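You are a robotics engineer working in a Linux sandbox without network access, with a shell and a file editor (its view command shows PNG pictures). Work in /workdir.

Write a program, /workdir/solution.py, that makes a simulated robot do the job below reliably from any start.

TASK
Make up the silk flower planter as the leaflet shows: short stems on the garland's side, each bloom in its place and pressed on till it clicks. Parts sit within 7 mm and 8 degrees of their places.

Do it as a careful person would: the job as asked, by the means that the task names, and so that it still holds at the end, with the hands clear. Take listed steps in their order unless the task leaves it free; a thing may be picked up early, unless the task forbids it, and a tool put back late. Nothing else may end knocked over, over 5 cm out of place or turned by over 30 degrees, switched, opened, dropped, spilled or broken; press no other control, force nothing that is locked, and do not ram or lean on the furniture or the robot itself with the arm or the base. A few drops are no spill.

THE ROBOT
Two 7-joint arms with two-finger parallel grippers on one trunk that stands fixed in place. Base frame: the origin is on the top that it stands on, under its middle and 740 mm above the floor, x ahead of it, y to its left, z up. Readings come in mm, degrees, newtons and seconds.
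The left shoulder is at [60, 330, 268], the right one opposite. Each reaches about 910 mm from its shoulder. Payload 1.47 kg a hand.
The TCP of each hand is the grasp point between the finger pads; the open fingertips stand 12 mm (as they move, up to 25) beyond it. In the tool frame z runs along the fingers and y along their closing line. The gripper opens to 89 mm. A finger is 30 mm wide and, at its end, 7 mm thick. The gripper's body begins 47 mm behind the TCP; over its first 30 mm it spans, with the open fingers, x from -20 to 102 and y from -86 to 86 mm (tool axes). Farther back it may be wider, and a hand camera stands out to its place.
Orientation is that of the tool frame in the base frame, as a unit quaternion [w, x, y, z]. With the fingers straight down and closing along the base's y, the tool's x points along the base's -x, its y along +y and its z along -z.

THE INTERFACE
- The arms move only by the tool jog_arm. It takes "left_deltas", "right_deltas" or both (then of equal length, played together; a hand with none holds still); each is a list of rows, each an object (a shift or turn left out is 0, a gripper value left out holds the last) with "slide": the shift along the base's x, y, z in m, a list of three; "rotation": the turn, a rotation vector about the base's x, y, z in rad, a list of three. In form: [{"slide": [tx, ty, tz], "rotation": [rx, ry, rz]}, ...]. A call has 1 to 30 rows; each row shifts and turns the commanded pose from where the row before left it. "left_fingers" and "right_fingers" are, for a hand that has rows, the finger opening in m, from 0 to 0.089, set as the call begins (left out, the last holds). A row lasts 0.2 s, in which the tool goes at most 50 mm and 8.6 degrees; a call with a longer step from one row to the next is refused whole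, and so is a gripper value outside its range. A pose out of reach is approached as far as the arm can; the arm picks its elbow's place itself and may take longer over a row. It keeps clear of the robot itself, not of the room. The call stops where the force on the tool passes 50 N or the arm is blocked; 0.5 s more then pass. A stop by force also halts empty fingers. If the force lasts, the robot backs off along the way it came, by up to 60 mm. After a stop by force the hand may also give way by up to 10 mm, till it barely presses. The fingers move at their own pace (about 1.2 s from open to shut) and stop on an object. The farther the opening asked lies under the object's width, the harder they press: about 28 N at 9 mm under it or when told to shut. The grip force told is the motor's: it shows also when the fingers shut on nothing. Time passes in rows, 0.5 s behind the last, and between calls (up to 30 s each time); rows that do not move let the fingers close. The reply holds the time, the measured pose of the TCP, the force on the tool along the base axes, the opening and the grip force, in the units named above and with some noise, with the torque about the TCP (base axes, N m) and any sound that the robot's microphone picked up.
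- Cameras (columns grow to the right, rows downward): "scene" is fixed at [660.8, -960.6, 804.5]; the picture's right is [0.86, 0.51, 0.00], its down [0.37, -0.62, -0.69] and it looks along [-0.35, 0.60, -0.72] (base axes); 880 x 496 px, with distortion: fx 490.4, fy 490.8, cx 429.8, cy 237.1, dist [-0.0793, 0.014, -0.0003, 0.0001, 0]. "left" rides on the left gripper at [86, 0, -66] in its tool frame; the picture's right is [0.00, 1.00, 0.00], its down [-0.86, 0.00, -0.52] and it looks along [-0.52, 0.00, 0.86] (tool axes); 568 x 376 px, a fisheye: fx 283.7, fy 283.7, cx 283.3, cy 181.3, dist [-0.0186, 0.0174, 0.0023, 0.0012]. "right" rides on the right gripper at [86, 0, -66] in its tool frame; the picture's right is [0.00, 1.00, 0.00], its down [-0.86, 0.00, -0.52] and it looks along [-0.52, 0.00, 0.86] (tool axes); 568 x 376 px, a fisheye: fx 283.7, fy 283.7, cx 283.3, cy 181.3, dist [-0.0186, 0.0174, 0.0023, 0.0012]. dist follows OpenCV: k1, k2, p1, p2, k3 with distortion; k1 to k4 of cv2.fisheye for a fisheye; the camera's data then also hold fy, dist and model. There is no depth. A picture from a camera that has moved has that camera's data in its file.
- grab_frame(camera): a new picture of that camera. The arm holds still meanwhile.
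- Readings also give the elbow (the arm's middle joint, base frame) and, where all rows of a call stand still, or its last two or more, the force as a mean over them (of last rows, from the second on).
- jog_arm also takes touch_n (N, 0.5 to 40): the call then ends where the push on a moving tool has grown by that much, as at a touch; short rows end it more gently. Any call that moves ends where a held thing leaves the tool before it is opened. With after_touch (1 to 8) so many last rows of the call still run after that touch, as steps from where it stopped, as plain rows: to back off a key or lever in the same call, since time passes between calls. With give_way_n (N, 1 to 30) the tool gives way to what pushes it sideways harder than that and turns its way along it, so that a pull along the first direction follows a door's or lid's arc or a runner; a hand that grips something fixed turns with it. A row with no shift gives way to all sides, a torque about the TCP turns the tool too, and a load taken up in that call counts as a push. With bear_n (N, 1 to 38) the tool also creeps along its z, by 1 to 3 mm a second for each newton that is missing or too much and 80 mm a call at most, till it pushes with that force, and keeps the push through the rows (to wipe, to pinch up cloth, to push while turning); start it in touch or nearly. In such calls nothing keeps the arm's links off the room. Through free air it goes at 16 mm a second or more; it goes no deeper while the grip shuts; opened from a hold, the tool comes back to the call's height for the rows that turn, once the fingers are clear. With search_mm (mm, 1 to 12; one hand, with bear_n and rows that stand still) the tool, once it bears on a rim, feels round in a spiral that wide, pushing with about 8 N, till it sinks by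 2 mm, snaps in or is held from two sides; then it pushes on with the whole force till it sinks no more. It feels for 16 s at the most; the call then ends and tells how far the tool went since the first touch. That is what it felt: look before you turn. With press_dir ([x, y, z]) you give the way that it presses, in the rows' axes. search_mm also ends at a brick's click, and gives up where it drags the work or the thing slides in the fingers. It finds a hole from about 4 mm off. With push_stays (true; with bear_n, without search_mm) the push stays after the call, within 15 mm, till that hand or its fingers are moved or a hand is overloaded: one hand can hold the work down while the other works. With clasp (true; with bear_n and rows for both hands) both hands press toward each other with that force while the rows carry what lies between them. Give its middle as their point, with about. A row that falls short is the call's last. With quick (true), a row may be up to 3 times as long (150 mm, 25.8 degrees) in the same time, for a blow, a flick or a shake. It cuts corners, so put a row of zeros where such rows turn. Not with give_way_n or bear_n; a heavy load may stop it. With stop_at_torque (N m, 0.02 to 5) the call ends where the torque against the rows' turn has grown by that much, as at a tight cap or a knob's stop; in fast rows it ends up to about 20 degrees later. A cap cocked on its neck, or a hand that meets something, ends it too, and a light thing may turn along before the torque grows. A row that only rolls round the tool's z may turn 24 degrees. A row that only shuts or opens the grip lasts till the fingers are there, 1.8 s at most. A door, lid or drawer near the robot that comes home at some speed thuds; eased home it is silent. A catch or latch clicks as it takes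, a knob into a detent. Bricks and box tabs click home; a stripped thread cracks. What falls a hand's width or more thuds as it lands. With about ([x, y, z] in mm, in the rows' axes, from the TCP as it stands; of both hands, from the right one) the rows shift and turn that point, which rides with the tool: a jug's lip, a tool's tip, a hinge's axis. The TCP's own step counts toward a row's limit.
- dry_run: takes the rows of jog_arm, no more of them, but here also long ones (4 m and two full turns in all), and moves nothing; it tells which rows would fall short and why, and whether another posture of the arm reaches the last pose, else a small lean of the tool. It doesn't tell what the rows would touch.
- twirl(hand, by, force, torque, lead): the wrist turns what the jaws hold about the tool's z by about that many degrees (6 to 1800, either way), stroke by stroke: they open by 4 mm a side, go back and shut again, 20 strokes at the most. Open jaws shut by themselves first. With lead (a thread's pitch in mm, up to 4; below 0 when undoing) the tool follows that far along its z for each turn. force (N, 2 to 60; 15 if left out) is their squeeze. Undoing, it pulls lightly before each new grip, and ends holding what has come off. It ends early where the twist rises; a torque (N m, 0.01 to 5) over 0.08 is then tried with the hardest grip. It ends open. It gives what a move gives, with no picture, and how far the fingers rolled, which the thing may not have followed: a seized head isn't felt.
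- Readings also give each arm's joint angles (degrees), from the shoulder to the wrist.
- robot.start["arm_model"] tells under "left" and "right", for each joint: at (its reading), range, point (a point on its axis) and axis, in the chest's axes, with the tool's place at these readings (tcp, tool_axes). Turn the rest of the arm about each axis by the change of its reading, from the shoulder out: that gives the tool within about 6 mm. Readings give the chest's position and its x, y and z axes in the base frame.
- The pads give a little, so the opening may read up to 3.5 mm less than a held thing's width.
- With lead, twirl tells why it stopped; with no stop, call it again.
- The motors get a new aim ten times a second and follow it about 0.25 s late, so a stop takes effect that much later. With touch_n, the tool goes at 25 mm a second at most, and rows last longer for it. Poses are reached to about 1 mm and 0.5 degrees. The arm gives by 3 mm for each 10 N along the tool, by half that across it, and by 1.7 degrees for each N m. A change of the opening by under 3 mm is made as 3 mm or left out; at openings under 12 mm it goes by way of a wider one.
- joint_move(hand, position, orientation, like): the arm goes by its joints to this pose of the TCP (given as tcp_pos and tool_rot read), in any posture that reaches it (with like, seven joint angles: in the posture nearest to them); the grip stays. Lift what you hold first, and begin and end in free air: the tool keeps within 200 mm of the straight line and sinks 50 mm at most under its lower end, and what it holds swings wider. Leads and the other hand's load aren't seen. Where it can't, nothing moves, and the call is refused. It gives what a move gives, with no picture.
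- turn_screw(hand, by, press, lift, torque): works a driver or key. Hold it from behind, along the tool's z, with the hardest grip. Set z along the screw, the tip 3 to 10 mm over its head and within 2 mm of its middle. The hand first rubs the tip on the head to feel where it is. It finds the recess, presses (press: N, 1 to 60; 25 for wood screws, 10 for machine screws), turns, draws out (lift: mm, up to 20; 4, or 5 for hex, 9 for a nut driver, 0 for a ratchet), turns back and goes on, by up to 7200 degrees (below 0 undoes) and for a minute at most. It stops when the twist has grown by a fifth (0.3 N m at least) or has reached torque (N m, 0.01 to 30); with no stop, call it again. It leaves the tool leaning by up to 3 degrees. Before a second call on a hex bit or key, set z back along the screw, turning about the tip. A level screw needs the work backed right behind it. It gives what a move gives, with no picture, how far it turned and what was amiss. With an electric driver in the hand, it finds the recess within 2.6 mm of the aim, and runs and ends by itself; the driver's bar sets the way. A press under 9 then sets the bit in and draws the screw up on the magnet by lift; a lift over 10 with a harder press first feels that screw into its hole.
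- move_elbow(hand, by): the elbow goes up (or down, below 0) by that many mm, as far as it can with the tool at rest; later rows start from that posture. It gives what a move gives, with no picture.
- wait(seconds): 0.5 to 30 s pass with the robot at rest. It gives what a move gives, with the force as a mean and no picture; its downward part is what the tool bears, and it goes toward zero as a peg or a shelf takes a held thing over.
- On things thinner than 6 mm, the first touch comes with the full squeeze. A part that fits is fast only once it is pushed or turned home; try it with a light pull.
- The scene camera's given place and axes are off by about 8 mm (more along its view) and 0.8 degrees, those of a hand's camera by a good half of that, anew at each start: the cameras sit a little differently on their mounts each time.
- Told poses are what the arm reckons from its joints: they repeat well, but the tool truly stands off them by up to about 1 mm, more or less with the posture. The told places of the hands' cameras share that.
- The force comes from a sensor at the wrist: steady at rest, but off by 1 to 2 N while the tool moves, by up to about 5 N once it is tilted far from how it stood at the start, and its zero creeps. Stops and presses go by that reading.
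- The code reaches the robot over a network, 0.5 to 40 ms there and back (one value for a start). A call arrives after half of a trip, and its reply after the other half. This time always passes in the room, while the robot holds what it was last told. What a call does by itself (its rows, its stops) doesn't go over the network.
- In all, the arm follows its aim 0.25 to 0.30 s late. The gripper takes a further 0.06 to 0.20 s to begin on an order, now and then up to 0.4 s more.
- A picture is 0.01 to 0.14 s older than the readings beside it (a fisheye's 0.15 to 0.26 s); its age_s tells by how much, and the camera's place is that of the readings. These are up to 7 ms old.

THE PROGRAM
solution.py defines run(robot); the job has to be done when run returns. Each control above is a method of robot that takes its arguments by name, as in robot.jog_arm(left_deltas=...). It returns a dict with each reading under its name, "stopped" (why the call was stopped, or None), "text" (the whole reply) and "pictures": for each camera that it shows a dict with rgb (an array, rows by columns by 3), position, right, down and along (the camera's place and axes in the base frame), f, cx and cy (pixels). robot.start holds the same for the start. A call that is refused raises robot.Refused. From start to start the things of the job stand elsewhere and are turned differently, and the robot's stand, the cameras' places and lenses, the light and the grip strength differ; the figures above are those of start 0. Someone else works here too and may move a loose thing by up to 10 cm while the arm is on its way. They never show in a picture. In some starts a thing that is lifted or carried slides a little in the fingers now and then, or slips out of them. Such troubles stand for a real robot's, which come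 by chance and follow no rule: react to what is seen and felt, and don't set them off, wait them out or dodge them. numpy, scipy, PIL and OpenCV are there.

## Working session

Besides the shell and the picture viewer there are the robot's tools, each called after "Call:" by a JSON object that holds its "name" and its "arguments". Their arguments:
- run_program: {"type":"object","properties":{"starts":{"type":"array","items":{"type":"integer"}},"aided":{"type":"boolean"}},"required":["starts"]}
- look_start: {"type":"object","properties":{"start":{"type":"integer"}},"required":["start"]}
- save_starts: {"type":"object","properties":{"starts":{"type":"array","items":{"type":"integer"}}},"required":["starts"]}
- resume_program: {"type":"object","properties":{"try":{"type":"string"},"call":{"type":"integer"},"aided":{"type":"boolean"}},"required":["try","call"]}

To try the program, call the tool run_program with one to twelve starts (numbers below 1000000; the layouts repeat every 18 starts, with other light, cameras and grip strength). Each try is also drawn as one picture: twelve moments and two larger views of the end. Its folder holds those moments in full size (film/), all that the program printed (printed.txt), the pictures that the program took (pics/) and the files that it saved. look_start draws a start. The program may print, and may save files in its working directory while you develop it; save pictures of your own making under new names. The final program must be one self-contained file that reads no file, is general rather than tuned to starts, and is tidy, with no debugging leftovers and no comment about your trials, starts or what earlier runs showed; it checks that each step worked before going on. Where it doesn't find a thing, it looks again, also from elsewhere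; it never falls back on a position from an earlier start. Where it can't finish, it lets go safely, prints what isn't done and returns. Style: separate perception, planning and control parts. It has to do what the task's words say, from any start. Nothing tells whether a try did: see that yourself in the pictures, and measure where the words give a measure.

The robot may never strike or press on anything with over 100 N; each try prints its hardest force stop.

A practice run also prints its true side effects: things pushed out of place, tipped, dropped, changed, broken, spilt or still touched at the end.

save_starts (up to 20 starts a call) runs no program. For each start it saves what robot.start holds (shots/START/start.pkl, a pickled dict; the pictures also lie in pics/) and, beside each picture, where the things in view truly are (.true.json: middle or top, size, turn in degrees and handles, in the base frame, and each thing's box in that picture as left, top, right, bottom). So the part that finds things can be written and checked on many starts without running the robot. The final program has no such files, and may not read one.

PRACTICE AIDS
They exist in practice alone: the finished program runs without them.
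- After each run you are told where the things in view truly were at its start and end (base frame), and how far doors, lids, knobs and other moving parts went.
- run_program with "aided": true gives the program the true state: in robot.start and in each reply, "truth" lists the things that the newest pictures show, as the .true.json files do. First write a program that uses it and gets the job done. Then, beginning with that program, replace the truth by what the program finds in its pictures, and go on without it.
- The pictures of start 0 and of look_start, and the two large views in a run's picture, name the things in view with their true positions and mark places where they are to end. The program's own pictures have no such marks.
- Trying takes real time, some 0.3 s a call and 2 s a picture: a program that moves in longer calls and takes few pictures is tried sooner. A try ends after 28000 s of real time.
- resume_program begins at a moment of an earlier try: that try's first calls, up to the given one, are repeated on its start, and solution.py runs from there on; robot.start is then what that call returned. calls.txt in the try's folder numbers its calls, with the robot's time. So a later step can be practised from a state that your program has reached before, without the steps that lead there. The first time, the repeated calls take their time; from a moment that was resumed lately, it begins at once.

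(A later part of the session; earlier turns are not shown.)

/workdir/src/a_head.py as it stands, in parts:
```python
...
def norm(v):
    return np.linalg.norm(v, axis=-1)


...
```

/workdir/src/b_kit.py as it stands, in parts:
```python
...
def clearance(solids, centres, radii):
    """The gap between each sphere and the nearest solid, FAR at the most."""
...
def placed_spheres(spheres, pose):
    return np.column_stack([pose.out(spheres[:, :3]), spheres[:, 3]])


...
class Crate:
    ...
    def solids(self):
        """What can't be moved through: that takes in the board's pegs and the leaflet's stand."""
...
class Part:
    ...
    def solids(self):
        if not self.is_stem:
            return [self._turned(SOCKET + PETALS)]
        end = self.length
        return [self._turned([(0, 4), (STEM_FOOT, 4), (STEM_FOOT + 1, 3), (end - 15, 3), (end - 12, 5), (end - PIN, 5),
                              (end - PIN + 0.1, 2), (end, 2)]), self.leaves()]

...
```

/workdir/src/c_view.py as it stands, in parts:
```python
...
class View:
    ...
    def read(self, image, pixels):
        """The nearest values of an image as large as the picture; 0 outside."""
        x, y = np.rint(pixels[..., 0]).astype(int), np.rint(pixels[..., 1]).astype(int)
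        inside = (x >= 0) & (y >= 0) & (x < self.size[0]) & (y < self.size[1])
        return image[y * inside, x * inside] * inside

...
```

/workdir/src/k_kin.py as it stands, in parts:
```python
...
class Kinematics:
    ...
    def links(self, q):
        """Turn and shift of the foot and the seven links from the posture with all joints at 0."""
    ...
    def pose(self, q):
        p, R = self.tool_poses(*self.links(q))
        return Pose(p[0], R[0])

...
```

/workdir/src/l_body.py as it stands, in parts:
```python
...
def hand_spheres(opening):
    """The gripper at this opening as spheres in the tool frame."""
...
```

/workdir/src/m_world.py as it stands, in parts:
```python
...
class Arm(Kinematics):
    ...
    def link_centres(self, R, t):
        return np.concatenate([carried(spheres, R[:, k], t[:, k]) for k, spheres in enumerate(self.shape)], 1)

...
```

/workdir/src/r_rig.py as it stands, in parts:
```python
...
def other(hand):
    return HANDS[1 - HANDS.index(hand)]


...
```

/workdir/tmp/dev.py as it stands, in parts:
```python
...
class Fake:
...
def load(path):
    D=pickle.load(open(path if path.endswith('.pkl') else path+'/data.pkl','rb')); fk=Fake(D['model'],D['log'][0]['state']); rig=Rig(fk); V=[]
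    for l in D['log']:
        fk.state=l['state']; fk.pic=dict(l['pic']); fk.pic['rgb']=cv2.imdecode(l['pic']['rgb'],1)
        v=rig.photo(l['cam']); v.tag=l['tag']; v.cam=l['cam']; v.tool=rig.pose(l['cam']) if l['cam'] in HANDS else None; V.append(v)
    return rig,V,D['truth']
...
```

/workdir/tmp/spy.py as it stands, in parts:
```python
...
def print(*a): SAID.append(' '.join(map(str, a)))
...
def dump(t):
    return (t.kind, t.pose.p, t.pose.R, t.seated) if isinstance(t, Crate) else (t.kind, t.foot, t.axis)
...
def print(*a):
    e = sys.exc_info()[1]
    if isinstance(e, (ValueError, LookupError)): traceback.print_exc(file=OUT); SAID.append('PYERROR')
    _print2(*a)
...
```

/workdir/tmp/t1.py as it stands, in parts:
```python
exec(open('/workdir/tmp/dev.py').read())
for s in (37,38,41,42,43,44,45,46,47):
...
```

```bash
cd /workdir; cat src/d_fit.py src/e_find.py
```

```text
RANGE = 640.0


def shown(views, points, walls=(), grow=0):
    """The colour classes that each view shows at the points, and within so many pixels of them."""
    table = np.zeros((len(views), *points.shape[:-1]), np.uint8)
    for row, view in zip(table, views):
        classes = view.classes
        for axis in (0, 1):
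            classes = np.bitwise_or.reduce([np.roll(classes, by, axis) for by in range(-grow, grow + 1)])
        row[...] = view.read(classes * (view.classes > 0), view.pixels(points)) * (norm(points - view.pose.p) < RANGE)
        if walls:
            row[row > 0] *= ~view.behind(points[row > 0], walls)
    return table


def votes(classes, colours, against=BACKGROUND):
    """For each point, how many views show one of the colours there and how many show that it isn't."""
    return (classes & colours > 0).sum(0), ((classes & colours == 0) & (classes & against > 0)).sum(0)


def silhouette(eye, pieces, spacing):
    """Points along the joint outline of convex pieces (each given by its corners) as seen from the eye,
    the ways that lead out of it there, and the number of each point's piece."""
    middle = np.vstack(pieces).mean(0)
    frame = Pose(eye, axes_from(middle - eye, (0.48, 0.6, 0.64)))
    if min(frame.into(corners)[:, 2].min() for corners in pieces) < 10:
        return np.zeros((0, 3)), np.zeros((0, 3)), np.zeros(0, int)

    def flattened(points):
        local = frame.into(points)
        return local[:, :2] / local[:, 2:] * norm(middle - eye)

    rows, rims = [], []
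    for number, corners in enumerate(pieces):
        flat = flattened(corners)
        ring = cv2.convexHull(flat.astype(np.float32), returnPoints=False)[:, 0]
        ring = np.append(ring, ring[0])
        travelled = np.concatenate([[0], np.cumsum(norm(np.diff(flat[ring], axis=0)) + 1e-6)])
        at = np.interp(np.arange(spacing / 2, travelled[-1], spacing), travelled, np.arange(len(ring)))
        a, b = corners[ring[at.astype(int)]], corners[ring[at.astype(int) + 1]]
        rows.append(np.column_stack([a + (at % 1)[:, None] * (b - a), b - a, np.full(len(at), number)]))
        rims.append(flat[ring])
    rows = np.vstack(rows)
    points, numbers = rows[:, :3], rows[:, 6].astype(int)
    normals = unit(np.cross(rows[:, 3:6], points - eye))
    beside, outer = flattened(points + 1.5 * normals), np.ones(len(points), bool)
    for rim in rims:
        run, offset = np.diff(rim, axis=0), beside[:, None] - rim[:-1]
        outer &= np.any(run[:, 0] * offset[..., 1] < run[:, 1] * offset[..., 0], 1)
    return points[outer], normals[outer], numbers[outer]


def edges(view, points, normals, colours, reach):
    """How far out along the normals the colours end (nan where they don't), and the size of a pixel there."""
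    pixel = norm(points - view.pose.p) / view.focal[0]
    half = int(min(2 * reach / pixel.min(), 60)) + 7
    offsets = np.arange(-half, half + 1) * pixel[:, None] / 2
    pixels = view.pixels(points[:, None] + offsets[..., None] * normals[:, None])
    classes = view.read(view.classes, pixels)
    inside = classes & colours[:, None] > 0
    outside = (classes > 0) & ~inside
    k = np.arange(3, 2 * half - 4)
    ends = inside[:, k] & inside[:, k - 2] & ~inside[:, k + 1] & outside[:, k + 2] & outside[:, k + 4]
    at = k[np.argmin(np.where(ends, np.abs(k - half), np.inf), 1)]
    rows = np.arange(len(points))[:, None]
    profile = view.colours(pixels[rows, at[:, None] + np.arange(-3, 5)])
    contrast = profile[:, :1] - profile[:, -1:]
    share = ((profile - profile[:, -1:]) * contrast).sum(-1) / ((contrast ** 2).sum(-1) + 1e-6)
    found = offsets[rows[:, 0], at] + (np.clip(share, 0, 1).sum(1) - 3.5) * pixel / 2
    return np.where(ends.any(1), found, np.nan), pixel


def outline_offsets(thing, views, walls, reach):
    """Rows of point, normal, offset of the edge found there, and its uncertainty, over all outlines in view."""
    solids, colours, exactness = zip(*thing.pieces())
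    pieces, colours, exactness = [solid.corners() for solid in solids], np.array(colours), np.array(exactness)
    probes = np.vstack([corners[::max(len(corners) // 8, 1)] for corners in pieces] + [thing.middle])
    rows = [np.zeros((0, 8))]
    for view in views:
        if norm(thing.middle - view.pose.p) > RANGE or not view.read(view.classes, view.pixels(probes)).any():
            continue
        spacing = 8.0 if isinstance(thing, Crate) else min(norm(thing.middle - view.pose.p) / 75, 2.5)
        points, normals, numbers = silhouette(view.pose.p, pieces, spacing)
        clear = ~view.behind(points, walls)
        for out in (-1.5, 2.5):
            clear &= view.read(view.classes, view.pixels(points + out * normals)) > 0
        if clear.any():
            points, normals, numbers = points[clear], normals[clear], numbers[clear]
            offsets, pixel = edges(view, points, normals, colours[numbers], reach)
            rows.append(np.column_stack([points, normals, offsets, np.hypot(exactness[numbers], 0.5 * pixel)]))
    return np.vstack(rows)


ON_TABLE = (20, 20, 1e-3, 1e-3, 1e-3, 10)
ANYHOW = (10, 10, 10, 15, 15, 15)


def effects(rows, pose):
    """How far the outline's points move out for each mm and degree that it is moved along and about the pose's axes."""
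    points, normals = rows[:, :3], rows[:, 3:6]
    return np.column_stack([normals @ pose.R, np.radians(np.cross(points - pose.p, normals) @ pose.R)])


def robust_step(J, offsets, sigma, reach, doubt, moved):
    """The step that explains most of the offsets, for unknowns that have already been moved within their doubt."""
    prior, step = np.diag(1.0 / np.square(doubt)), np.zeros(len(doubt))
    for tolerance in (reach / 2, reach / 3, reach / 5, reach / 8):
        weights = 0.2 / sigma ** 2 / (1 + ((offsets - J @ step) / np.maximum(1.5 * sigma, tolerance)) ** 2)
        step = np.linalg.solve(J.T * weights @ J + prior, J.T @ (weights * offsets) - prior @ moved)
    return step


def fit(thing, views, walls=(), doubt=ANYHOW, pivot=None, reaches=(8, 5, 3, 2)):
    """The thing moved till its outlines meet the edges in the pictures, and the share of them that then do.

    Its place is in doubt by so many mm and degrees along and about the pivot's axes. Blur may make it look
    thicker or thinner all round, which is fitted along with them."""
    pivot = pivot or Pose(thing.middle)
    moved, share = np.zeros(7), 0.0
    for reach in reaches:
        now = pivot.nudged(moved[:6])
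        rows = outline_offsets(thing.placed(now * pivot.inverse()), views, walls, reach)
        found = rows[np.isfinite(rows[:, 6])]
        if len(found) < 12:
            return thing, 0.0
        J = np.column_stack([effects(found, now), np.ones(len(found))])
        offsets, sigma = found[:, 6] - moved[6], found[:, 7]
        step = robust_step(J, offsets, sigma, reach, [*doubt, 0.3], moved)
        moved += step
        left = offsets - J @ step + moved[6] - np.clip(moved[6], -0.5, 0.5)
        share = (np.abs(left) < 2.5 * sigma).sum() / (len(rows) + 10)
    return thing.placed(pivot.nudged(moved[:6]) * pivot.inverse()), share


def fit_camera(views, things):
    """Correct the views' camera by the outlines of things whose places are known. Returns how many points tell."""
    camera, found = views[0].camera, []
    doubt = np.concatenate([camera.DOUBT] + [(0.8, 0.8, 0.8, 0.5, 0.5, 0.5)] * len(things))
    for reach in (12, 7, 4, 2.5):
        blocks, found = [], []
        for (number, thing), view in itertools.product(enumerate(things, 1), views):
            walls = [wall for crate in things if isinstance(crate, Crate) and crate is not thing
                     for wall in crate.walls()]
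            rows = outline_offsets(thing, [view], walls, reach)
            found.append(rows[np.isfinite(rows[:, 6])])
            blocks.append(np.zeros((len(found[-1]), len(doubt))))
            blocks[-1][:, :6] = -effects(found[-1], view.pose)
            blocks[-1][:, 6 * number:6 * number + 6] = effects(found[-1], Pose(thing.middle))
        found, moved = np.vstack(found), np.pad(camera.correction, (0, len(doubt) - 6))
        step = robust_step(np.vstack(blocks), found[:, 6], found[:, 7], reach, doubt, moved)
        camera.correct(camera.correction + step[:6])
    return len(found)


def rectangle_matches(evidence, step, inside, outside, yaws):
    """The best places (score, cell, yaw) for a rectangle on evidence of 1 with its rim on evidence of -1."""
    radius = int(np.abs(outside).max() * 1.25 / step) + 2
    offsets = grid(*[np.arange(-radius, radius + 1) * step] * 2, [0])[:, :, 0]
    scores = []
    for yaw in yaws:
        x, y, _ = np.moveaxis(offsets @ turn(UP, yaw), -1, 0)
        within, rim = ((x > x0) & (x < x1) & (y > y0) & (y < y1) for x0, x1, y0, y1 in (inside, outside))
        kernel = within / within.sum() - (rim & ~within) / (rim & ~within).sum()
        scores.append(cv2.filter2D(evidence, -1, kernel / 2, borderType=cv2.BORDER_CONSTANT))
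    best = np.max(scores, 0)
    peaks = np.argwhere((best == ndimage.maximum_filter(best, 17)) & (best > 0.4))
    matches = [(best[i, j], (i, j), yaws[np.argmax([score[i, j] for score in scores])]) for i, j in peaks]
    return sorted(matches, reverse=True)[:3]


def find_crate(kind, views, table, walls=(), floor=0.0, least=0.95):
    """A crate, by its outline in the views laid together at the height of its top; None if it isn't seen."""
    if kind == "leaflet":
        height, x, yaws = 0.0, LEAFLET[0] / 2, range(-90, 90, 3)
        inside, outside = (-x, x, 0, 60), (-x - 25, x + 25, -25, 60)
    else:
        height, x, y, yaws = floor + SIZES[kind][2], SIZES[kind][0] / 2, SIZES[kind][1] / 2, range(0, 180, 3)
        inside, outside = (-x, x, -y, y), (-x - 14, x + 14, -y - 14, y + 14)
    cells = table.points(5.0, [height])[:, :, 0]
    yes, no = votes(shown(views, cells, walls), {"planter": WHITE, "holder": OLIVE}.get(kind, COLOURS[kind]),
                    TABLE if kind == "planter" else BACKGROUND)
    found = []
    for score, cell, yaw in rectangle_matches((yes - 3 * no) / np.maximum(yes + 3 * no, 1), 5.0, inside, outside, yaws):
        crate = Crate(kind, Pose(level(cells[cell]) + floor * UP, table.frame.R @ turn(UP, yaw)), floor > 0)
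        crate, share = fit(crate, views, walls, ON_TABLE, reaches=(12, 6, 3))
        found.append((score + share, crate))
    worth, crate = max(found, key=lambda pair: pair[0], default=(0, None))
    return crate if worth > least else None


def find_holes(view, holder, reach):
    """The holder's empty holes that show in the view: their numbers and pixels."""
    numbers, pixels = [], []
    offsets = grid(*[np.arange(-reach - 9, reach + 9.1, 0.5)] * 2, [0])[:, :, 0] @ holder.pose.R.T
    for number, hole in enumerate(holder.pose.out(HOLES)):
        sight = view.pose.p - hole
        if norm(sight) > 520 or angle_between(sight, holder.pose.R[:, 2]) > 66:
            continue
        patch = view.pixels(hole + offsets)
        light, classes = view.colours(patch)[..., 1], view.read(view.classes, patch)
        if (classes == OLIVE).mean() < 0.3:
            continue
        top = ndimage.grey_closing(ndimage.gaussian_filter(light, 1.5), 35) + 1
        blobs, count = ndimage.label(light < 0.55 * top)
        spots = []
        for label in range(1, count + 1):
            blob = blobs == label
            if not 30 < blob.sum() / 4 < 95:
                continue
            reach_out = ndimage.distance_transform_edt(~blob) / 2
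            rim = (reach_out > 2.5) & (reach_out < 4)
            darkness = np.clip(0.85 - light / top, 0, 0.55) * (reach_out < 2)
            centre = np.tensordot(darkness, offsets, 2) / darkness.sum()
            is_round = norm(offsets[blob] - centre).max() < 6.5
            if is_round and (classes[rim] == OLIVE).mean() > 0.75 and norm(centre) < reach:
                spots.append(centre)
        if spots:
            numbers.append(number)
            pixels.append(view.pixels(hole + min(spots, key=norm)))
    return numbers, np.array(pixels)


def fit_holes(holder, views, cameras=(), reach=6.0, doubt=ON_TABLE):
    """The holder placed by its holes, and how many were seen. The cameras named are corrected along with it."""
    sightings = [(view, *find_holes(view, holder, reach)) for view in views]
    sightings = [sighting for sighting in sightings if sighting[1]]
    count = sum(len(numbers) for _, numbers, _ in sightings)
    if not count:
        return holder, count
    top = Pose(SIZES["holder"][2] * UP)
    scale = np.concatenate([doubt] + [camera.DOUBT for camera in cameras])

    def pose_for(six):
        return (holder.pose * top).nudged(six) * top.inverse()

    def misses(x):
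        corrections = dict(zip(cameras, (x * scale)[6:].reshape(-1, 6)))
        rows = [x]
        for view, numbers, pixels in sightings:
            eye = view.told.nudged(corrections.get(view.camera, view.camera.correction))
            holes = pose_for((x * scale)[:6]).out(HOLES[numbers])
            sigma = 0.15 + 0.25 * view.focal[0] / norm(holes - eye.p)
            rows.append(((view.pixels(holes, eye) - pixels) / sigma[:, None]).ravel())
        return np.concatenate(rows)

    start = np.concatenate([np.zeros(6)] + [camera.correction for camera in cameras]) / scale
    found = optimize.least_squares(misses, start, loss="soft_l1", f_scale=2.0).x * scale
    for camera, correction in zip(cameras, found[6:].reshape(-1, 6)):
        camera.correct(correction)
    return replace(holder, pose=pose_for(found[:6])), count


def fit_rim(planter, views):
    """The planter placed by the bright top of its walls."""
    x, y, z = np.array(SIZES["planter"]) * [0.5, 0.5, 1] - [PLANTER_WALL / 2, PLANTER_WALL / 2, 0]
    marks = [(side * np.array([a, b, 0]) + z * UP, side * np.array(out)) for side in (-1, 1) for a, b, out in
             [(a, y, (0, 1, 0)) for a in np.linspace(8 - x, x - 8, 40)]
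             + [(x, b, (1, 0, 0)) for b in np.linspace(8 - y, y - 8, 16)]]
    points, normals = np.array(marks, float).transpose(1, 0, 2)
    step, half = 0.25, int(PLANTER_WALL / 2 / 0.25)
    offsets = np.arange(-16, 16.1, step)
    response = np.zeros((len(points), len(offsets)))
    for view in views:
        pixels = view.pixels(planter.pose.out(points[:, None] + offsets[:, None] * normals[:, None]))
        slope = ndimage.gaussian_filter1d(np.log(view.colours(pixels)[..., 0] + 6), 3, order=1)
        slope *= ndimage.minimum_filter1d(view.read(view.classes, pixels), 13) > 0
        response += np.roll(np.maximum(slope, 0), half, 1) + np.roll(np.maximum(-slope, 0), -half, 1)
    effect = np.column_stack([normals[:, :2], np.radians(np.cross(points, normals)[:, 2])])
    best = np.zeros(3)
    for spread in (1.0, 0.15):
        moves = best + spread * grid(*[np.linspace(-reach, reach, 17) for reach in (5, 5, 2)]).reshape(-1, 3)
        cells = np.rint((moves @ effect.T - offsets[0]) / step).astype(int)
        best = moves[np.argmax(response[np.arange(len(points)), cells].sum(1) - 1e-3 * norm(moves) ** 2)]
< truncated lines 275-284 >
..., [side * (SIZES["planter"][1] / 2 + 0.3)], np.arange(12, 46))
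        points = planter.pose.out(face.reshape(-1, 3))
        pixels, sight = view.pixels(points), view.pose.p - points.mean(0)
        clear = (view.read(view.classes, pixels) & (TABLE | PALE | PURPLE) > 0) & ~view.behind(points, walls)
        slant = angle_between(sight, side * planter.pose.R[:, 1])
        if clear.mean() > 0.5 and norm(sight) < 420 and slant < 76:
            blue = view.read(view.tint[..., 1], pixels)[clear]
            painted = (blue > np.median(blue) + 0.2).mean() > 0.04
            total += side * (1.0 if painted else -0.5 * (slant < 55))
    return total


def presence(thing, views, walls):
    """From -1 where the views show a thing not to be there to 1 where they show its colour; 0 if they don't tell."""
    against = TABLE if isinstance(thing, Crate) else BACKGROUND
    yes, no = votes(shown(views, thing.probes(), walls, grow=2), COLOURS[thing.kind], against)
    return (yes.sum() - no.sum()) / (yes.sum() + no.sum() + 6)


class Hull:
    """The space over the table that no view shows to be empty, colour by colour, apart from what is known."""
    COARSE, FINE = 9.0, 3.0

    def __init__(self, views, table, crates, known):
        self.views, self.table = views, table
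        self.walls = [wall for crate in crates for wall in crate.walls()]
        self.pale = [crate.box for crate in crates if crate.kind in ("planter", "leaflet")]
        self.solids = [solid for crate in crates for solid in crate.solids()] + known
        cells = table.points(self.COARSE, np.arange(self.COARSE / 2, 200, self.COARSE)).reshape(-1, 3)
        self.cells = cells[table.holds(cells, 10)]
        self.classes = shown(views, self.cells, grow=4)

    def _kept(self, points, colours, grow):
        classes = shown(self.views, points, self.walls, grow)
        if colours == WHITE:
            for row, view in zip(classes, self.views):
                eye = view.pose.p
                ground = eye + (points - eye) * (eye[2] / np.maximum(eye[2] - points[:, 2:], 1))
                pale = [np.isfinite(box.crossed(eye, points)) for box in self.pale] + [~self.table.holds(ground, 25)]
                row[np.any(pale, 0) & (row & WHITE > 0)] = 0
        yes, no = votes(classes, colours)
        return points[(yes >= 2) & (yes >= 4 * no + 1)]

    def points(self, colours):
        yes, no = votes(self.classes, colours, TABLE)
        cells = self.cells[(yes >= 2) & (yes > 2 * no)]
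        cells = self._kept(cells[clearance(self.solids, cells, 0.0) > -2], colours, 4)
        within = self.FINE * grid(*[(-1, 0, 1)] * 3).reshape(-1, 3) @ self.table.frame.R.T
        points = (cells[:, None] + within).reshape(-1, 3)
        return self._kept(points[clearance(self.solids, points, 0.0) > 2.5], colours, 0)


def longest_line(points):
    """A point on, and the way of, the longest unbroken straight row of the points, and that row's points."""
    a = points[RANDOM.integers(len(points), size=4000)]
    b = points[RANDOM.integers(len(points), size=4000)]
    pairs = np.flatnonzero((norm(a - b) > 30) & (norm(a - b) < 170))[:700]
    best = (0, None)
    for start, way in zip(a[pairs], unit(b - a)[pairs]):
        along = (points - start) @ way
        close = (norm(points - start - along[:, None] * way) < 3.5) & (np.abs(along) < 190)
        filled = np.bincount(((along[close] + 190) / 5).astype(int), minlength=77)
        gains = np.cumsum(np.where(filled > 0, 1 + 0.03 * np.minimum(filled, 6), -0.8))
        end = np.argmax(gains - np.minimum.accumulate(gains))
        begin = np.argmin(gains[:end + 1])
        if gains[end] - gains[begin] > best[0]:
            best = gains[end] - gains[begin], close & (along + 190 > 5 * begin + 5) & (along + 190 < 5 * end + 5)
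    return points[best[1]] if best[0] > 11 else None


def stems_on_line(middle, line, views, walls, kinds):
    """The stems along a line whose length and leaves suit the pictures best, each with its worth."""
    options = []
    for way in (line, -line):
        spots = middle + np.arange(-230.0, 230.0)[:, None] * way
        yes, no = votes(shown(views, spots, walls, grow=1), GREEN)
        green = np.cumsum(np.where(spots[:, 2] < -3, -3, (yes - 2 * no) / np.maximum(yes + 2 * no, 2)))
        ring = 9 * heading(np.arange(0, 360, 30.0)) @ axes_from(way, (0.36, 0.48, 0.8)).T
        yes, no = votes(shown(views, spots[:, None] + ring, walls), GREEN)
        leafy = np.cumsum(np.minimum((yes > no).mean(1), 0.4))
        for kind in kinds:
            length = STEM_LENGTH[kind]
            feet = np.arange(int(232 - length), 229)
            ends = feet + int(length)
            floating = np.minimum(spots[feet, 2], spots[ends, 2]) > 42
            worth = (green[ends] - green[feet]) / 124 + (leafy[ends - 42] - leafy[ends - 60]) / 40 - 0.2 * floating
            peaks = np.flatnonzero(worth == ndimage.maximum_filter1d(worth, 13))
            options += [(worth[k], Part(kind, spots[feet[k]], way)) for k in peaks]
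    options.sort(key=lambda option: -option[0])
    return [option for option in options[:5] if option[0] > options[0][0] - 0.3]


def best_stem(middle, line, views, walls, kinds=tuple(STEM_LENGTH)):
    """The stem that fits best along a line, the share of its outline that is seen, and its worth.

    A fit that leaves the line gives a better line, along which the ends are sought again."""
    for _ in range(3):
        options = [(*fit(stem, views, walls, reaches=(6, 4, 2)), worth)
                   for worth, stem in stems_on_line(middle, line, views, walls, kinds)]
        stem, share, worth = max(options, key=lambda option: 1.5 * option[1] + option[2])
        if share < 0.15 or norm(np.cross([stem.foot - middle, stem.tip - middle], line)).max() < 2:
            break
        middle, line = stem.middle, stem.axis
    return stem.placed(Pose(max(2.8 - stem.foot[2], 0) * UP)), share, worth


def stem_at(place, views, walls):
    """The stem in a hole, where it may also stand too high or upside down, and the share of its outline in view."""
    rivals = [place, Part(place.kind, place.tip, -UP)] + [place.placed(Pose(rise * UP)) for rise in (12, 22, 32)]
    return max((fit(stem, views, walls, (2, 2, 2, 1.2, 1.2, 1e-3), Pose(place.at(HOLE_DEPTH)), reaches=(6, 4, 2))
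                for stem in rivals), key=lambda found: found[1])


def find_stems(hull):
    """The stems, the surest first."""
    points, found = hull.points(GREEN), []
    for _ in range(18):
        row = longest_line(points) if len(points) > 20 else None
        if row is None:
            break
        line = np.linalg.svd(row - row.mean(0), full_matrices=False)[2][0]
        stem, share, worth = best_stem(row.mean(0), line, hull.views, hull.walls)
        taken = clearance([solid for _, seen in found for solid in seen.solids()], stem.probes(), 0.0)
        if share > 0.3 and share + worth > 1.0 and (taken < 3).mean() < 0.45:
            found.append((share, stem))
            points = points[clearance(stem.solids(), points, 0.0) > 4]
        points = points[cdist(points, row).min(1) > (2 if share > 0.3 else 6)]
    return [stem for _, stem in sorted(found, key=lambda pair: -pair[0])]


SHIFT_ONLY = (10, 10, 15, 1e-3, 1e-3, 1e-3)
SLIDE_ONLY = (10, 10, 0.3, 1e-3, 1e-3, 1e-3)


def find_blooms(hull, kind):
    """The blooms of one colour."""
    points, blooms = hull.points(COLOURS[kind]), []
    for _ in range(4):
        if len(points) < 250:
            break
        tries = points[RANDOM.integers(len(points), size=200)]
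        middle = tries[np.argmax((cdist(tries, points) < 20).sum(1))]
        for _ in range(4):
            middle = points[norm(points - middle) < 26].mean(0)
        bloom, share = fit(Part(kind, middle - BLOOM_WAIST * UP, UP), hull.views, hull.walls, SHIFT_ONLY)
        filled = (norm(points - bloom.middle) < 24).sum() > 350
        if share > 0.4 and filled and all(norm(bloom.middle - seen.middle) > 30 for seen in blooms):
            blooms.append(bloom)
        points = points[norm(points - middle) > 30]
    return blooms


def socket_evidence(middle, axes, views, walls):
    """For each axis that a bloom with this middle may have, how well the views show its socket there."""
    sockets = middle - axes * (BLOOM_WAIST - 4.5)
    probes = sockets[:, None] + 2.5 * grid(*[(-1, 1)] * 3).reshape(-1, 3)
    evidence = np.zeros(len(axes))
    for view, classes in zip(views, shown(views, probes, walls)):
        sight = unit(probes - view.pose.p)
        beyond = np.maximum(((probes - middle) * sight).sum(-1, keepdims=True), 0)
        bare = norm(probes - beyond * sight - middle) > BLOOM_WIDTH / 2 - 3
        evidence += (np.where(classes & (GREEN | OLIVE) > 0, 1.0, -0.7 * (classes > 0)) * bare).mean(1)
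    return evidence


def study_bloom(bloom, views, walls, ground):
    """The bloom with its lean, which its socket and its height give away, and the share of its outline that is seen.

    It most likely rests on the ground, but may also lie on something else."""
    def merit(middle, axes):
        height, leans = min(middle[2] - ground, BLOOM_WAIST), angle_between(axes, UP)
        likely = sum(np.exp(-((leans - lean) / 18) ** 2 - ((height - waist) / 6) ** 2)
                     for lean, waist in BLOOM_RESTS.items())
        raised = np.clip((middle[2] - ground - BLOOM_WAIST) / 4, 0, 1)
        return socket_evidence(middle, axes, views, walls) / len(views) + 0.25 * likely * (1 - 0.5 * raised)

    middle = fit(bloom, views, walls, SHIFT_ONLY, reaches=(16, 12, 8, 5, 3))[0].middle
    standing, lying = (level(middle) + (ground + BLOOM_RESTS[lean]) * UP for lean in (UPRIGHT, ON_ITS_SIDE))
    standing, _ = fit(Part(bloom.kind, standing - BLOOM_WAIST * UP, UP), views, walls, SLIDE_ONLY, reaches=(12, 8))
    starts = [(standing.middle, UP, SLIDE_ONLY), (middle, UP, SHIFT_ONLY), (middle, -UP, SHIFT_ONLY)]
    for at, leans, doubt in ((middle, range(12, 170, 12), (5, 5, 5, 8, 8, 8)),
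                             (lying, [ON_ITS_SIDE], (5, 5, 0.5, 1, 1, 12))):
        slanted = np.array([turn(heading(yaw), lean) @ UP for lean in leans for yaw in range(0, 360, 12)])
        starts.append((at, slanted[np.argmax(merit(at, slanted))], doubt))
    fits = [fit(Part(bloom.kind, at - BLOOM_WAIST * axis, axis), views, walls, doubt, reaches=(5, 3, 2))
            for at, axis, doubt in starts]
    fits = fits[:3] + [(seen, share) for seen, share in fits[3:] if 9 < seen.lean < 165]
    return max(fits, key=lambda found: found[1] + 0.4 * merit(found[0].middle, found[0].axis[None])[0])


def study_holder(holder, views, walls=()):
    """The holder on whichever side it lies, which its outline and its holes tell; and the share of that outline."""
    options = []
    for roll in (0, 90, 180, 270):
        seen, share = fit(holder.rolled(roll), views, walls, reaches=(6, 4, 2))
        sights = [view.pose.p - seen.middle for view in views]
        facing = sum(norm(sight) < 500 and angle_between(sight, seen.pose.R[:, 2]) < 56 for sight in sights)
        placed, count = fit_holes(seen, views, doubt=(2, 2, 2, 1, 1, 1))
        options.append((share + 0.3 * (count - 1.5 * facing) / (4 * facing + 2) + 0.03 * (roll == 0), placed, share))
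    return max(options, key=lambda option: option[0])[1:]


def tumbled_holder(views, table):
    """The holder however it lies, sought along the space that shows its colour; None if it isn't seen."""
    points = kept = Hull(views, table, [], []).points(OLIVE)
    for radius in (150, 80, 55, 45):
        if len(kept) < 4000:
            return None
        middle = np.median(kept, 0)
        line = np.linalg.svd(kept - middle, full_matrices=False)[2][0]
        kept = points[(norm(np.cross(points - middle, line)) < radius) & (norm(points - middle) < 170)]
    centred = Pose(kept.mean(0), axes_from(UP - line * line[2], line))
    rough = Crate("holder", centred * Pose(-SIZES["holder"][2] / 2 * UP))
    fits = [fit(rough.rolled(roll), views, reaches=(18, 11, 6, 3)) for roll in range(0, 180, 20)]
    holder, share = study_holder(max(fits, key=lambda found: found[1])[0], views)
    return holder if share > 0.25 else None


def find_holder(views, table, floor):
    """The holder, which is expected to stand on a floor of this height. Its holes tell whether it does."""
    holder, count = find_crate("holder", views, table, floor=floor, least=0.6), 0
    if holder:
        holder, count = fit_holes(holder, views, reach=14, doubt=(10, 10, 10, 2, 2, 5))
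    if count < 8 or holder.lean > 3 or abs(holder.pose.p[2] - floor) > 4:
        holder = tumbled_holder(views, table) or holder
    if holder is None:
        return None
    for height in (0.0, PLANTER_FLOOR):
        pose = upright(level(holder.pose.p) + height * UP, bearing(holder.pose.R[:, 0]))
        standing = Crate("holder", pose, seated=height > 0)
        if abs(holder.pose.p[2] - height) < 4 and holder.lean < 3:
            if not standing.seated or presence(planter_round(standing), views, [standing.box]) > 0:
                return fit_holes(standing, views)[0]
    return replace(holder, seated=False)


def pushed_along(holder, view):
    """Whether the holder's holes show farther along it than where they should."""
    counts = [len(find_holes(view, holder.placed(Pose(slide * holder.pose.R[:, 0])), 15)[0]) for slide in (0, -28, 28)]
    return max(counts) >= counts[0] + 2


def planter_round(holder):
    return Crate("planter", upright(level(holder.pose.p), bearing(holder.pose.R[:, 0])))


# How a part may have slid along itself (mm) or turned between the pads (degrees); the first is none.
SLIPS = [(0, 0)] + [(0, twist) for twist in (-8, 8, -16, 16, -24, 24)] + [(slide, 0) for slide in (-6, 6, -12, 12)]


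def study_load(load, view):
    """The load as the hand's own picture shows it, in the tool frame; None if it isn't there."""
    believed = load.placed(view.tool)
    if load.kind == "holder":
        seen, count = fit_holes(believed, [view.bare()], reach=15, doubt=(8, 0.5, 3, 0.2, 4, 0.2))
        if seen.pose.gap(believed.pose)[1] < 2.2:
            seen, count = fit_holes(believed, [view.bare()], reach=15, doubt=(8, 0.5, 3, 0.2, 0.2, 0.2))
        return seen.placed(view.tool.inverse()) if count >= 2 else None
    along = (np.array([0, 0, fingertip(7) - 8]) - load.foot) @ load.axis
    pivot, bare = view.tool * Pose(load.at(along), axes_from(load.axis, (0, 1, 0))), [view.bare()]
    doubt = (0.5, 1.0, 3.0, 3.0, 1.5, 1e-3) if load.is_stem else (1.0, 1.5, 1.5, 3.0, 5.0, 1e-3)
    starts = [pivot.nudged([0, 0, slide, twist, 0, 0]) for slide, twist in SLIPS]
    fits = [fit(believed.placed(start * pivot.inverse()), bare, (), doubt, start, reaches=(10, 6, 3, 2))
            for start in starts]
    seen, share = max(fits, key=lambda found: found[1])
    if share < max(fits[0][1] + 0.14, 0.66):
        seen, share = fits[0]
    return seen.placed(view.tool.inverse()) if share > 0.13 else None
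```

```bash
cd /workdir; cat src/k_kin.py; grep -H "\] dev " runs/03[0-9]_*/log.txt | cut -c1-200 | tail -40; ls runs/03*/log.txt | wc -l; cat > solution.py <<'E'
def run(robot):
    s = robot.start
    print(s.get('left_joint angles'), s.get('left_tcp_pos'), s.get('right_joint angles'), s.get('text'))
E
```

```text
# ======================================================================================
# Planning
# ======================================================================================

class Kinematics:
    """One arm's joints. All methods work on many postures at once (rows of seven degrees)."""

    def __init__(self, model, chest):
        self.low, self.high = np.array(model["range"], float).T
        frame = Pose(chest)
        self.points, self.axes = [], []
        for point, axis, at in zip(model["point"], model["axis"], model["at"]):
            self.points.append(frame.out(point))
            self.axes.append(frame.R @ unit(axis))
            frame = frame * Pose().turned(turn(axis, -at), np.array(point))
        self.points, self.axes = np.array(self.points), np.array(self.axes)
        tool_axes = Rotation.from_matrix(np.array(model["tool_axes"]).T).as_matrix()
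        self.tool = frame * Pose(model["tcp"], tool_axes)
        self.shoulder = self.points[0]
        self._cross = np.array([np.cross(np.eye(3), a) for a in self.axes])

    def links(self, q):
        """Turn and shift of the foot and the seven links from the posture with all joints at 0."""
        q = np.radians(np.atleast_2d(q))
        R = np.empty((len(q), 8, 3, 3))
        t = np.zeros((len(q), 8, 3))
        R[:, 0] = np.eye(3)
        sin, versine = np.sin(q)[..., None, None], 1 - np.cos(q)[..., None, None]
        joint = np.eye(3) + sin * self._cross + versine * (self._cross @ self._cross)
        for i in range(7):
            R[:, i + 1] = R[:, i] @ joint[:, i]
            t[:, i + 1] = t[:, i] + (R[:, i] - R[:, i + 1]) @ self.points[i]
        return R, t

    def tool_poses(self, R, t):
        return t[:, 7] + R[:, 7] @ self.tool.p, R[:, 7] @ self.tool.R

    def pose(self, q):
        p, R = self.tool_poses(*self.links(q))
        return Pose(p[0], R[0])

    def room(self, q):
        """Degrees to the nearest end of a joint's range."""
        return np.minimum(q - self.low, self.high - q).min(-1)

    def solve(self, p, R, seeds, steps=30, centring=0.0):
        """Postures near the seeds that put the tool at places p with axes R, and which of them do."""
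        q = np.array(seeds, float)
        lever = 250.0
        middle, half = (self.low + self.high) / 2, (self.high - self.low) / 2
        for step in range(steps + 1):
            link_R, link_t = self.links(q)
            tool_p, tool_R = self.tool_poses(link_R, link_t)
            spin = Rotation.from_matrix(R @ tool_R.transpose(0, 2, 1)).as_rotvec()
            error = np.concatenate([(p - tool_p) / lever, spin], 1)
            size = norm(error)
            if step == steps or (not centring and size.max() < 2e-4):
                break
            axes = np.einsum("nkij,kj->nki", link_R[:, :7], self.axes)
            points = np.einsum("nkij,kj->nki", link_R[:, :7], self.points) + link_t[:, :7]
            Jt = np.concatenate([np.cross(axes, tool_p[:, None] - points) / lever, axes], 2)
            J = Jt.transpose(0, 2, 1)
            pull = -centring * ((q - middle) / half) ** 3 * (step < steps - 6)
            damping = (1e-5 + 0.05 * np.minimum(size, 1) ** 2)[:, None, None] * np.eye(6)
            wanted = error[..., None] - J @ pull[..., None]
            move = (Jt @ np.linalg.solve(J @ Jt + damping, wanted))[..., 0] + pull
            move *= np.minimum(1, 0.6 / np.maximum(np.abs(move).max(1, keepdims=True), 1e-9))
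            q = np.clip(q + np.degrees(move), self.low, self.high)
        return q, size < 2e-3


runs/032_start49/log.txt:[281  467s c 54] dev 29 [ 67.  -1.  -7. 136.  17.  45.  26.] [38.2, -0.9, 21.3, 135.8, 18.0, 44.5, 25.9]
runs/032_start52/log.txt:[168  269s c 42] dev 37 [ 68. -49.   0.  67.   0.  87.  53.] [102.2, -46.0, 11.2, 65.3, -36.9, 94.6, 71.9]
runs/032_start53/log.txt:[ 34   44s c  2] dev 27 [-29.  -0.  -1.  99. -13.  85. 107.] [-2.0, 0.0, -27.3, 98.5, -12.6, 85.3, 107.0]
runs/033_start62/log.txt:[ 33   41s c  2] dev 25 [-31.  -0.   2.  99. -13.  85. 107.] [-6.2, -0.3, -23.0, 99.0, -12.8, 85.1, 107.2]
runs/033_start62/log.txt:[280  458s c 53] dev 26 [ 37.  -1.   5. 132.   1.  61. -56.] [11.4, -1.2, 30.2, 132.2, 1.5, 61.3, -56.9]
runs/033_start63/log.txt:[465  731s c 66] dev 25 [-28.  -0.  -1.  99. -13.  85. 107.] [-3.1, 0.0, -26.0, 98.6, -12.7, 85.4, 107.4]
runs/033_start65/log.txt:[232  400s c 61] dev 26 [  50.   -0.   -5.  134.  -17.   47. -140.] [24.5, -0.2, 20.8, 133.6, -16.9, 47.5, -140.3]
runs/033_start65/log.txt:[358  600s c 77] dev 160 [ 57. -48.   0. 103.   0.  45. -79.] [-34.2, -14.0, 23.8, 36.4, -111.2, -85.7, 81.2]
runs/033_start67/log.txt:[278  461s c 59] dev 26 [ 62.  -1.  -3. 136.  17.  45.  26.] [35.7, -0.9, 23.8, 135.7, 18.2, 44.7, 25.9]
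runs/036_start81/log.txt:[  5    8s c  1] dev 120 [  68.  -50.    0.   92.    0.   42. -139.] [-51.6, -47.8, -5.6, 87.6, 118.7, 108.4, -170.5]
runs/037_start84/log.txt:[ 34   42s c  2] dev 26 [-29.  -0.  -1.  99. -13.  85. 107.] [-2.2, -0.3, -27.0, 98.9, -12.8, 84.9, 107.3]
runs/037_start84/log.txt:[114  190s c 26] dev 121 [ 44. -48.   0.  90.   0.  59.  55.] [-76.5, -47.1, -5.0, 85.0, 109.9, 121.7, 20.8]
runs/037_start85/log.txt:[277  438s c 46] dev 28 [ 66.  -1.  -6. 136.  17.  45.  26.] [37.9, -1.0, 21.6, 135.9, 17.8, 44.7, 26.0]
runs/037_start85/log.txt:[280  442s c 46] dev 33 [ 74.   0.  -8. 134. -17.  47. -18.] [40.4, -0.1, 25.0, 134.4, -17.1, 47.1, -17.6]
runs/037_start85/log.txt:[285  449s c 48] dev 48 [ -5.  -1.  76. 122. -19.  69.  85.] [42.5, -0.3, 28.5, 122.0, -19.3, 69.6, 86.0]
runs/037_start85/log.txt:[399  639s c 75] dev 80 [ 45. -50.   0.  83.   0.  63. -70.] [-35.7, -45.1, -8.5, 77.8, 80.1, 98.5, -103.5]
runs/037_start90/log.txt:[613  916s c 74] dev 40 [  64.   68. -162.  112.   33.  124.  132.] [104.3, 57.3, -165.1, 115.5, 17.8, 108.8, 160.3]
runs/037_start92/log.txt:[ 34   46s c  2] dev 36 [-32.  -0.   3.  99. -13.  85. 107.] [3.8, -0.3, -32.9, 98.8, -12.7, 85.1, 107.3]
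runs/037_start92/log.txt:[274  438s c 44] dev 48 [ 31.  -2.  -0. 128.  12.  73. -91.] [40.2, 8.5, 2.1, 121.7, 18.8, 72.7, -138.8]
runs/039_start106/log.txt:[ 36   43s c  2] dev 26 [-18.  -0. -11.  99. -13.  85. 107.] [7.7, 0.0, -36.8, 98.7, -12.6, 85.1, 107.2]
runs/039_start106/log.txt:[194  338s c 77] dev 52 [ 68. -49.   0.  83.   0.  61.  52.] [116.5, -47.1, 2.8, 79.8, -51.8, 76.9, 78.6]
45
```

Call:
{"name": "resume_program", "arguments": {"try": "038_start99", "call": 108}}

```text
start 99: the program ran to its end; ended at 172 s after 0 calls; force stops 0; side effects: none; picture: runs/041_start99/film.png
truly, at the start (base frame, mm): garland planter middle [278.0, -348.0, 26.0], turned 68.0 degrees; stem holder middle [475.0, -244.0, 31.0], turned -43.0 degrees; short stem middle [115.0, -69.0, 66.0], turned -43.0 degrees; long stem middle [133.0, 89.0, 11.0], turned 4.0 degrees; short stem middle [141.0, -208.0, 12.0], turned -65.0 degrees; long stem middle [298.0, 39.0, 8.0], turned -117.0 degrees; short stem middle [205.0, -154.0, 66.0], turned -43.0 degrees; long stem middle [342.0, 20.0, 11.0], turned -144.0 degrees; silk bloom middle [636.0, -368.0, 20.0], turned 147.0 degrees; silk bloom middle [393.0, -444.0, 20.0], turned -118.0 degrees; silk bloom middle [513.0, -463.0, 30.0], turned -88.0 degrees; silk bloom middle [509.0, -594.0, 20.0], turned 7.0 degrees; silk bloom middle [697.0, -493.0, 20.0], turned -160.0 degrees; silk bloom middle [670.0, -584.0, 20.0], turned -106.0 degrees; planter leaflet middle [622.0, -35.0, 133.0], turned -49.0 degrees; stem block middle [179.0, -86.0, 18.0], turned -43.0 degrees
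truly, at the end (base frame, mm): garland planter middle [279.0, -348.0, 26.0], turned 68.0 degrees; stem holder middle [278.0, -348.0, 39.0], turned -112.0 degrees; short stem middle [115.0, -69.0, 66.0], turned -43.0 degrees; long stem middle [133.0, 89.0, 11.0], turned 4.0 degrees; short stem middle [141.0, -208.0, 12.0], turned -65.0 degrees; long stem middle [298.0, 39.0, 8.0], turned -117.0 degrees; short stem middle [205.0, -154.0, 66.0], turned -43.0 degrees; long stem middle [342.0, 20.0, 11.0], turned -144.0 degrees; silk bloom middle [636.0, -368.0, 20.0], turned 147.0 degrees; silk bloom middle [393.0, -444.0, 20.0], turned -118.0 degrees; silk bloom middle [513.0, -463.0, 30.0], turned -88.0 degrees; silk bloom middle [509.0, -594.0, 20.0], turned 7.0 degrees; silk bloom middle [697.0, -493.0, 20.0], turned -160.0 degrees; silk bloom middle [670.0, -584.0, 20.0], turned -106.0 degrees
[68.3, -28.7, -16.7, 85.2, 35.3, 93.8, -110.2] [176.1, 20.8, 676.5] [56.2, -43.9, 0.5, 95.2, 1.4, 46.4, 5.9] time_s: 171.8
left_tcp_pos: [176.1, 20.8, 676.5]
left_tool_rot: [-0.195, -0.049, 0.903, -0.38]
left_force: [-1.4, -1.0, 0.9]
left_torque: [0.19, -0.18, 0.12]
left_grip_width: 88.9
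left_grip_force: 0.1
left_joint angles: [68.3, -28.7, -16.7, 85.2, 35.3, 93.8, -110.2]
left_elbow: [37.9, 425.1, 549.0]
right_tcp_pos: [224.9, -68.7, 831.5]
right_tool_rot: [-0.35, 0.681, 0.324, 0.557]
right_force: [-0.2, -0.5, 0.7]
right_torque: [-0.08, 0.04, 0.03]
right_grip_width: 75.7
right_grip_force: 0.0
right_joint angles: [56.2, -43.9, 0.5, 95.2, 1.4, 46.4, 5.9]
right_elbow: [-32.1, -467.1, 516.1]
chest position: [-0.0, 0.0, 267.9]
chest axes: [[1.0, -0.0001, 0.0], [0.0001, 1.0, 0.0], [0.0, 0.0, 1.0]]
```

Call:
{"name": "resume_program", "arguments": {"try": "038_start99", "call": 107}}

```text
start 99: the program ran to its end; ended at 170 s after 0 calls; force stops 0; side effects: none; picture: runs/042_start99/film.png
truly, at the start (base frame, mm): garland planter middle [278.0, -348.0, 26.0], turned 68.0 degrees; stem holder middle [475.0, -244.0, 31.0], turned -43.0 degrees; short stem middle [115.0, -69.0, 66.0], turned -43.0 degrees; long stem middle [133.0, 89.0, 11.0], turned 4.0 degrees; short stem middle [141.0, -208.0, 12.0], turned -65.0 degrees; long stem middle [298.0, 39.0, 8.0], turned -117.0 degrees; short stem middle [205.0, -154.0, 66.0], turned -43.0 degrees; long stem middle [342.0, 20.0, 11.0], turned -144.0 degrees; silk bloom middle [636.0, -368.0, 20.0], turned 147.0 degrees; silk bloom middle [393.0, -444.0, 20.0], turned -118.0 degrees; silk bloom middle [513.0, -463.0, 30.0], turned -88.0 degrees; silk bloom middle [509.0, -594.0, 20.0], turned 7.0 degrees; silk bloom middle [697.0, -493.0, 20.0], turned -160.0 degrees; silk bloom middle [670.0, -584.0, 20.0], turned -106.0 degrees; planter leaflet middle [622.0, -35.0, 133.0], turned -49.0 degrees; stem block middle [179.0, -86.0, 18.0], turned -43.0 degrees
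truly, at the end (base frame, mm): garland planter middle [279.0, -348.0, 26.0], turned 68.0 degrees; stem holder middle [278.0, -348.0, 39.0], turned -112.0 degrees; short stem middle [115.0, -69.0, 66.0], turned -43.0 degrees; long stem middle [133.0, 89.0, 11.0], turned 4.0 degrees; short stem middle [141.0, -208.0, 12.0], turned -65.0 degrees; long stem middle [298.0, 39.0, 8.0], turned -117.0 degrees; short stem middle [205.0, -154.0, 66.0], turned -43.0 degrees; long stem middle [342.0, 20.0, 11.0], turned -144.0 degrees; silk bloom middle [636.0, -368.0, 20.0], turned 147.0 degrees; silk bloom middle [393.0, -444.0, 20.0], turned -118.0 degrees; silk bloom middle [513.0, -463.0, 30.0], turned -88.0 degrees; silk bloom middle [509.0, -594.0, 20.0], turned 7.0 degrees; silk bloom middle [697.0, -493.0, 20.0], turned -160.0 degrees; silk bloom middle [670.0, -584.0, 20.0], turned -106.0 degrees
[64.4, -38.1, 0.0, 74.0, -0.1, 76.3, -130.4] [170.8, 99.5, 830.8] [56.2, -43.8, 0.5, 95.2, 1.4, 46.4, 5.9] time_s: 170.1
left_tcp_pos: [170.8, 99.5, 830.8]
left_tool_rot: [0.304, 0.107, 0.823, -0.468]
left_force: [-0.9, 0.0, 1.4]
left_torque: [0.16, 0.03, 0.12]
left_grip_width: 88.9
left_grip_force: 0.1
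left_joint angles: [64.4, -38.1, 0.0, 74.0, -0.1, 76.3, -130.4]
left_elbow: [-0.1, 456.1, 531.0]
right_tcp_pos: [225.0, -68.4, 831.4]
right_tool_rot: [-0.35, 0.681, 0.324, 0.557]
right_force: [-0.1, -0.5, 0.8]
right_torque: [-0.09, 0.06, 0.04]
right_grip_width: 75.7
right_grip_force: 0.0
right_joint angles: [56.2, -43.8, 0.5, 95.2, 1.4, 46.4, 5.9]
right_elbow: [-32.1, -467.1, 516.1]
chest position: [-0.0, 0.0, 267.9]
chest axes: [[1.0, 0.0, 0.0], [0.0, 1.0, 0.0], [0.0, 0.0, 1.0]]
```

```bash
cd /workdir; cat > tmp/devs.py <<'E'
exec(open('/workdir/tmp/dev.py').read())
import re
rows=[]
for f in sorted(glob.glob('/workdir/runs/03[2-9]_*/data.pkl')):
    D=pickle.load(open(f,'rb')); M=D['moves']; fk=Fake(D['model'],D['log'][0]['state']); rig=Rig(fk)
    devs={}
    for l in open(f.replace('data.pkl','log.txt')):
        m=re.match(r'\[ *(\d+) .*\] dev (\d+) \[.*\] \[(.*)\]',l)
        if m: devs[int(m[1])-1]=np.array(eval(m[3]))
    for m in M:
        h=m['hand']; q=np.array(m['like']); arm=rig.arms[h]; o=other(h); got=devs.get(m['n']) if m['ok'] else None
        off=0
        if got is not None:
            a,b=arm.link_centres(*arm.links([q,got]))[:,arm.link_of>=3]; off=norm(a-b).max()
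        rows.append(dict(run=f.split('/')[-2],n=m['n'],hand=h,ok=m['ok'],q=q,off=off,got=got,qo=np.array(m['q'][o]),q0=np.array(m['q'][h]),model=D['model'],chest=D['log'][0]['state']['chest position'],w=m['width']))
pickle.dump(rows,open('/workdir/tmp/moves.pkl','wb'))
print(len(rows),sum(not r['ok'] for r in rows))
for r in rows:
    if r['off']>40:
        A={h:Arm(h,r['model'][h],r['chest']) for h in HANDS}; arm=A[r['hand']]
        L=arm.link_centres(*arm.links(r['q']))[0]; T=placed_spheres(hand_spheres(50),arm.pose(r['q'])); mv=arm.link_of>=2
        oth=A[other(r['hand'])].solids(r['qo'],hand_spheres(50))
        print(r['run'],r['n'],r['hand'],r['q'].round(),'off',round(r['off']),'tcp',arm.pose(r['q']).p.round(),'pole L/T',clearance(CAMERA_POLE,L[mv],arm.link_radii[mv]).min().round(),clearance(CAMERA_POLE,T[:,:3],T[:,3]).min().round(),'other L/T',clearance(oth,L[mv],arm.link_radii[mv]).min().round(),clearance(oth,T[:,:3],T[:,3]).min().round())
print(rows[0]['model']['left']['range'])
E
python3 tmp/devs.py
```

```text
9864 22
032_start52 167 right [ 68. -49.   0.  67.   0.  87.  53.] off 131 tcp [  99. -232.  859.] pole L/T 45.0 45.0 other L/T 45.0 45.0
033_start65 357 left [ 57. -48.   0. 103.   0.  45. -79.] off 216 tcp [226.  69. 796.] pole L/T 45.0 29.0 other L/T 45.0 45.0
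036_start81 4 left [  68.  -50.    0.   92.    0.   42. -139.] off 373 tcp [140. 129. 907.] pole L/T 45.0 45.0 other L/T 45.0 45.0
037_start84 113 right [ 44. -48.   0.  90.   0.  59.  55.] off 371 tcp [ 232. -162.  839.] pole L/T 45.0 45.0 other L/T 45.0 45.0
037_start85 398 left [ 45. -50.   0.  83.   0.  63. -70.] off 280 tcp [194. 197. 874.] pole L/T 45.0 45.0 other L/T 45.0 45.0
037_start90 612 right [  64.   68. -162.  112.   33.  124.  132.] off 182 tcp [ 239. -428.  479.] pole L/T 45.0 45.0 other L/T 45.0 45.0
037_start92 273 right [ 31.  -2.  -0. 128.  12.  73. -91.] off 102 tcp [ 344. -106.  167.] pole L/T 45.0 45.0 other L/T 45.0 45.0
039_start106 193 right [ 68. -49.   0.  83.   0.  61.  52.] off 178 tcp [ 135. -146.  877.] pole L/T 45.0 45.0 other L/T 45.0 45.0
[[-175.0, 175.0], [-116.0, 118.0], [-175.0, 175.0], [-3.0, 181.0], [-175.0, 175.0], [-95.0, 178.0], [-175.0, 175.0]]
```

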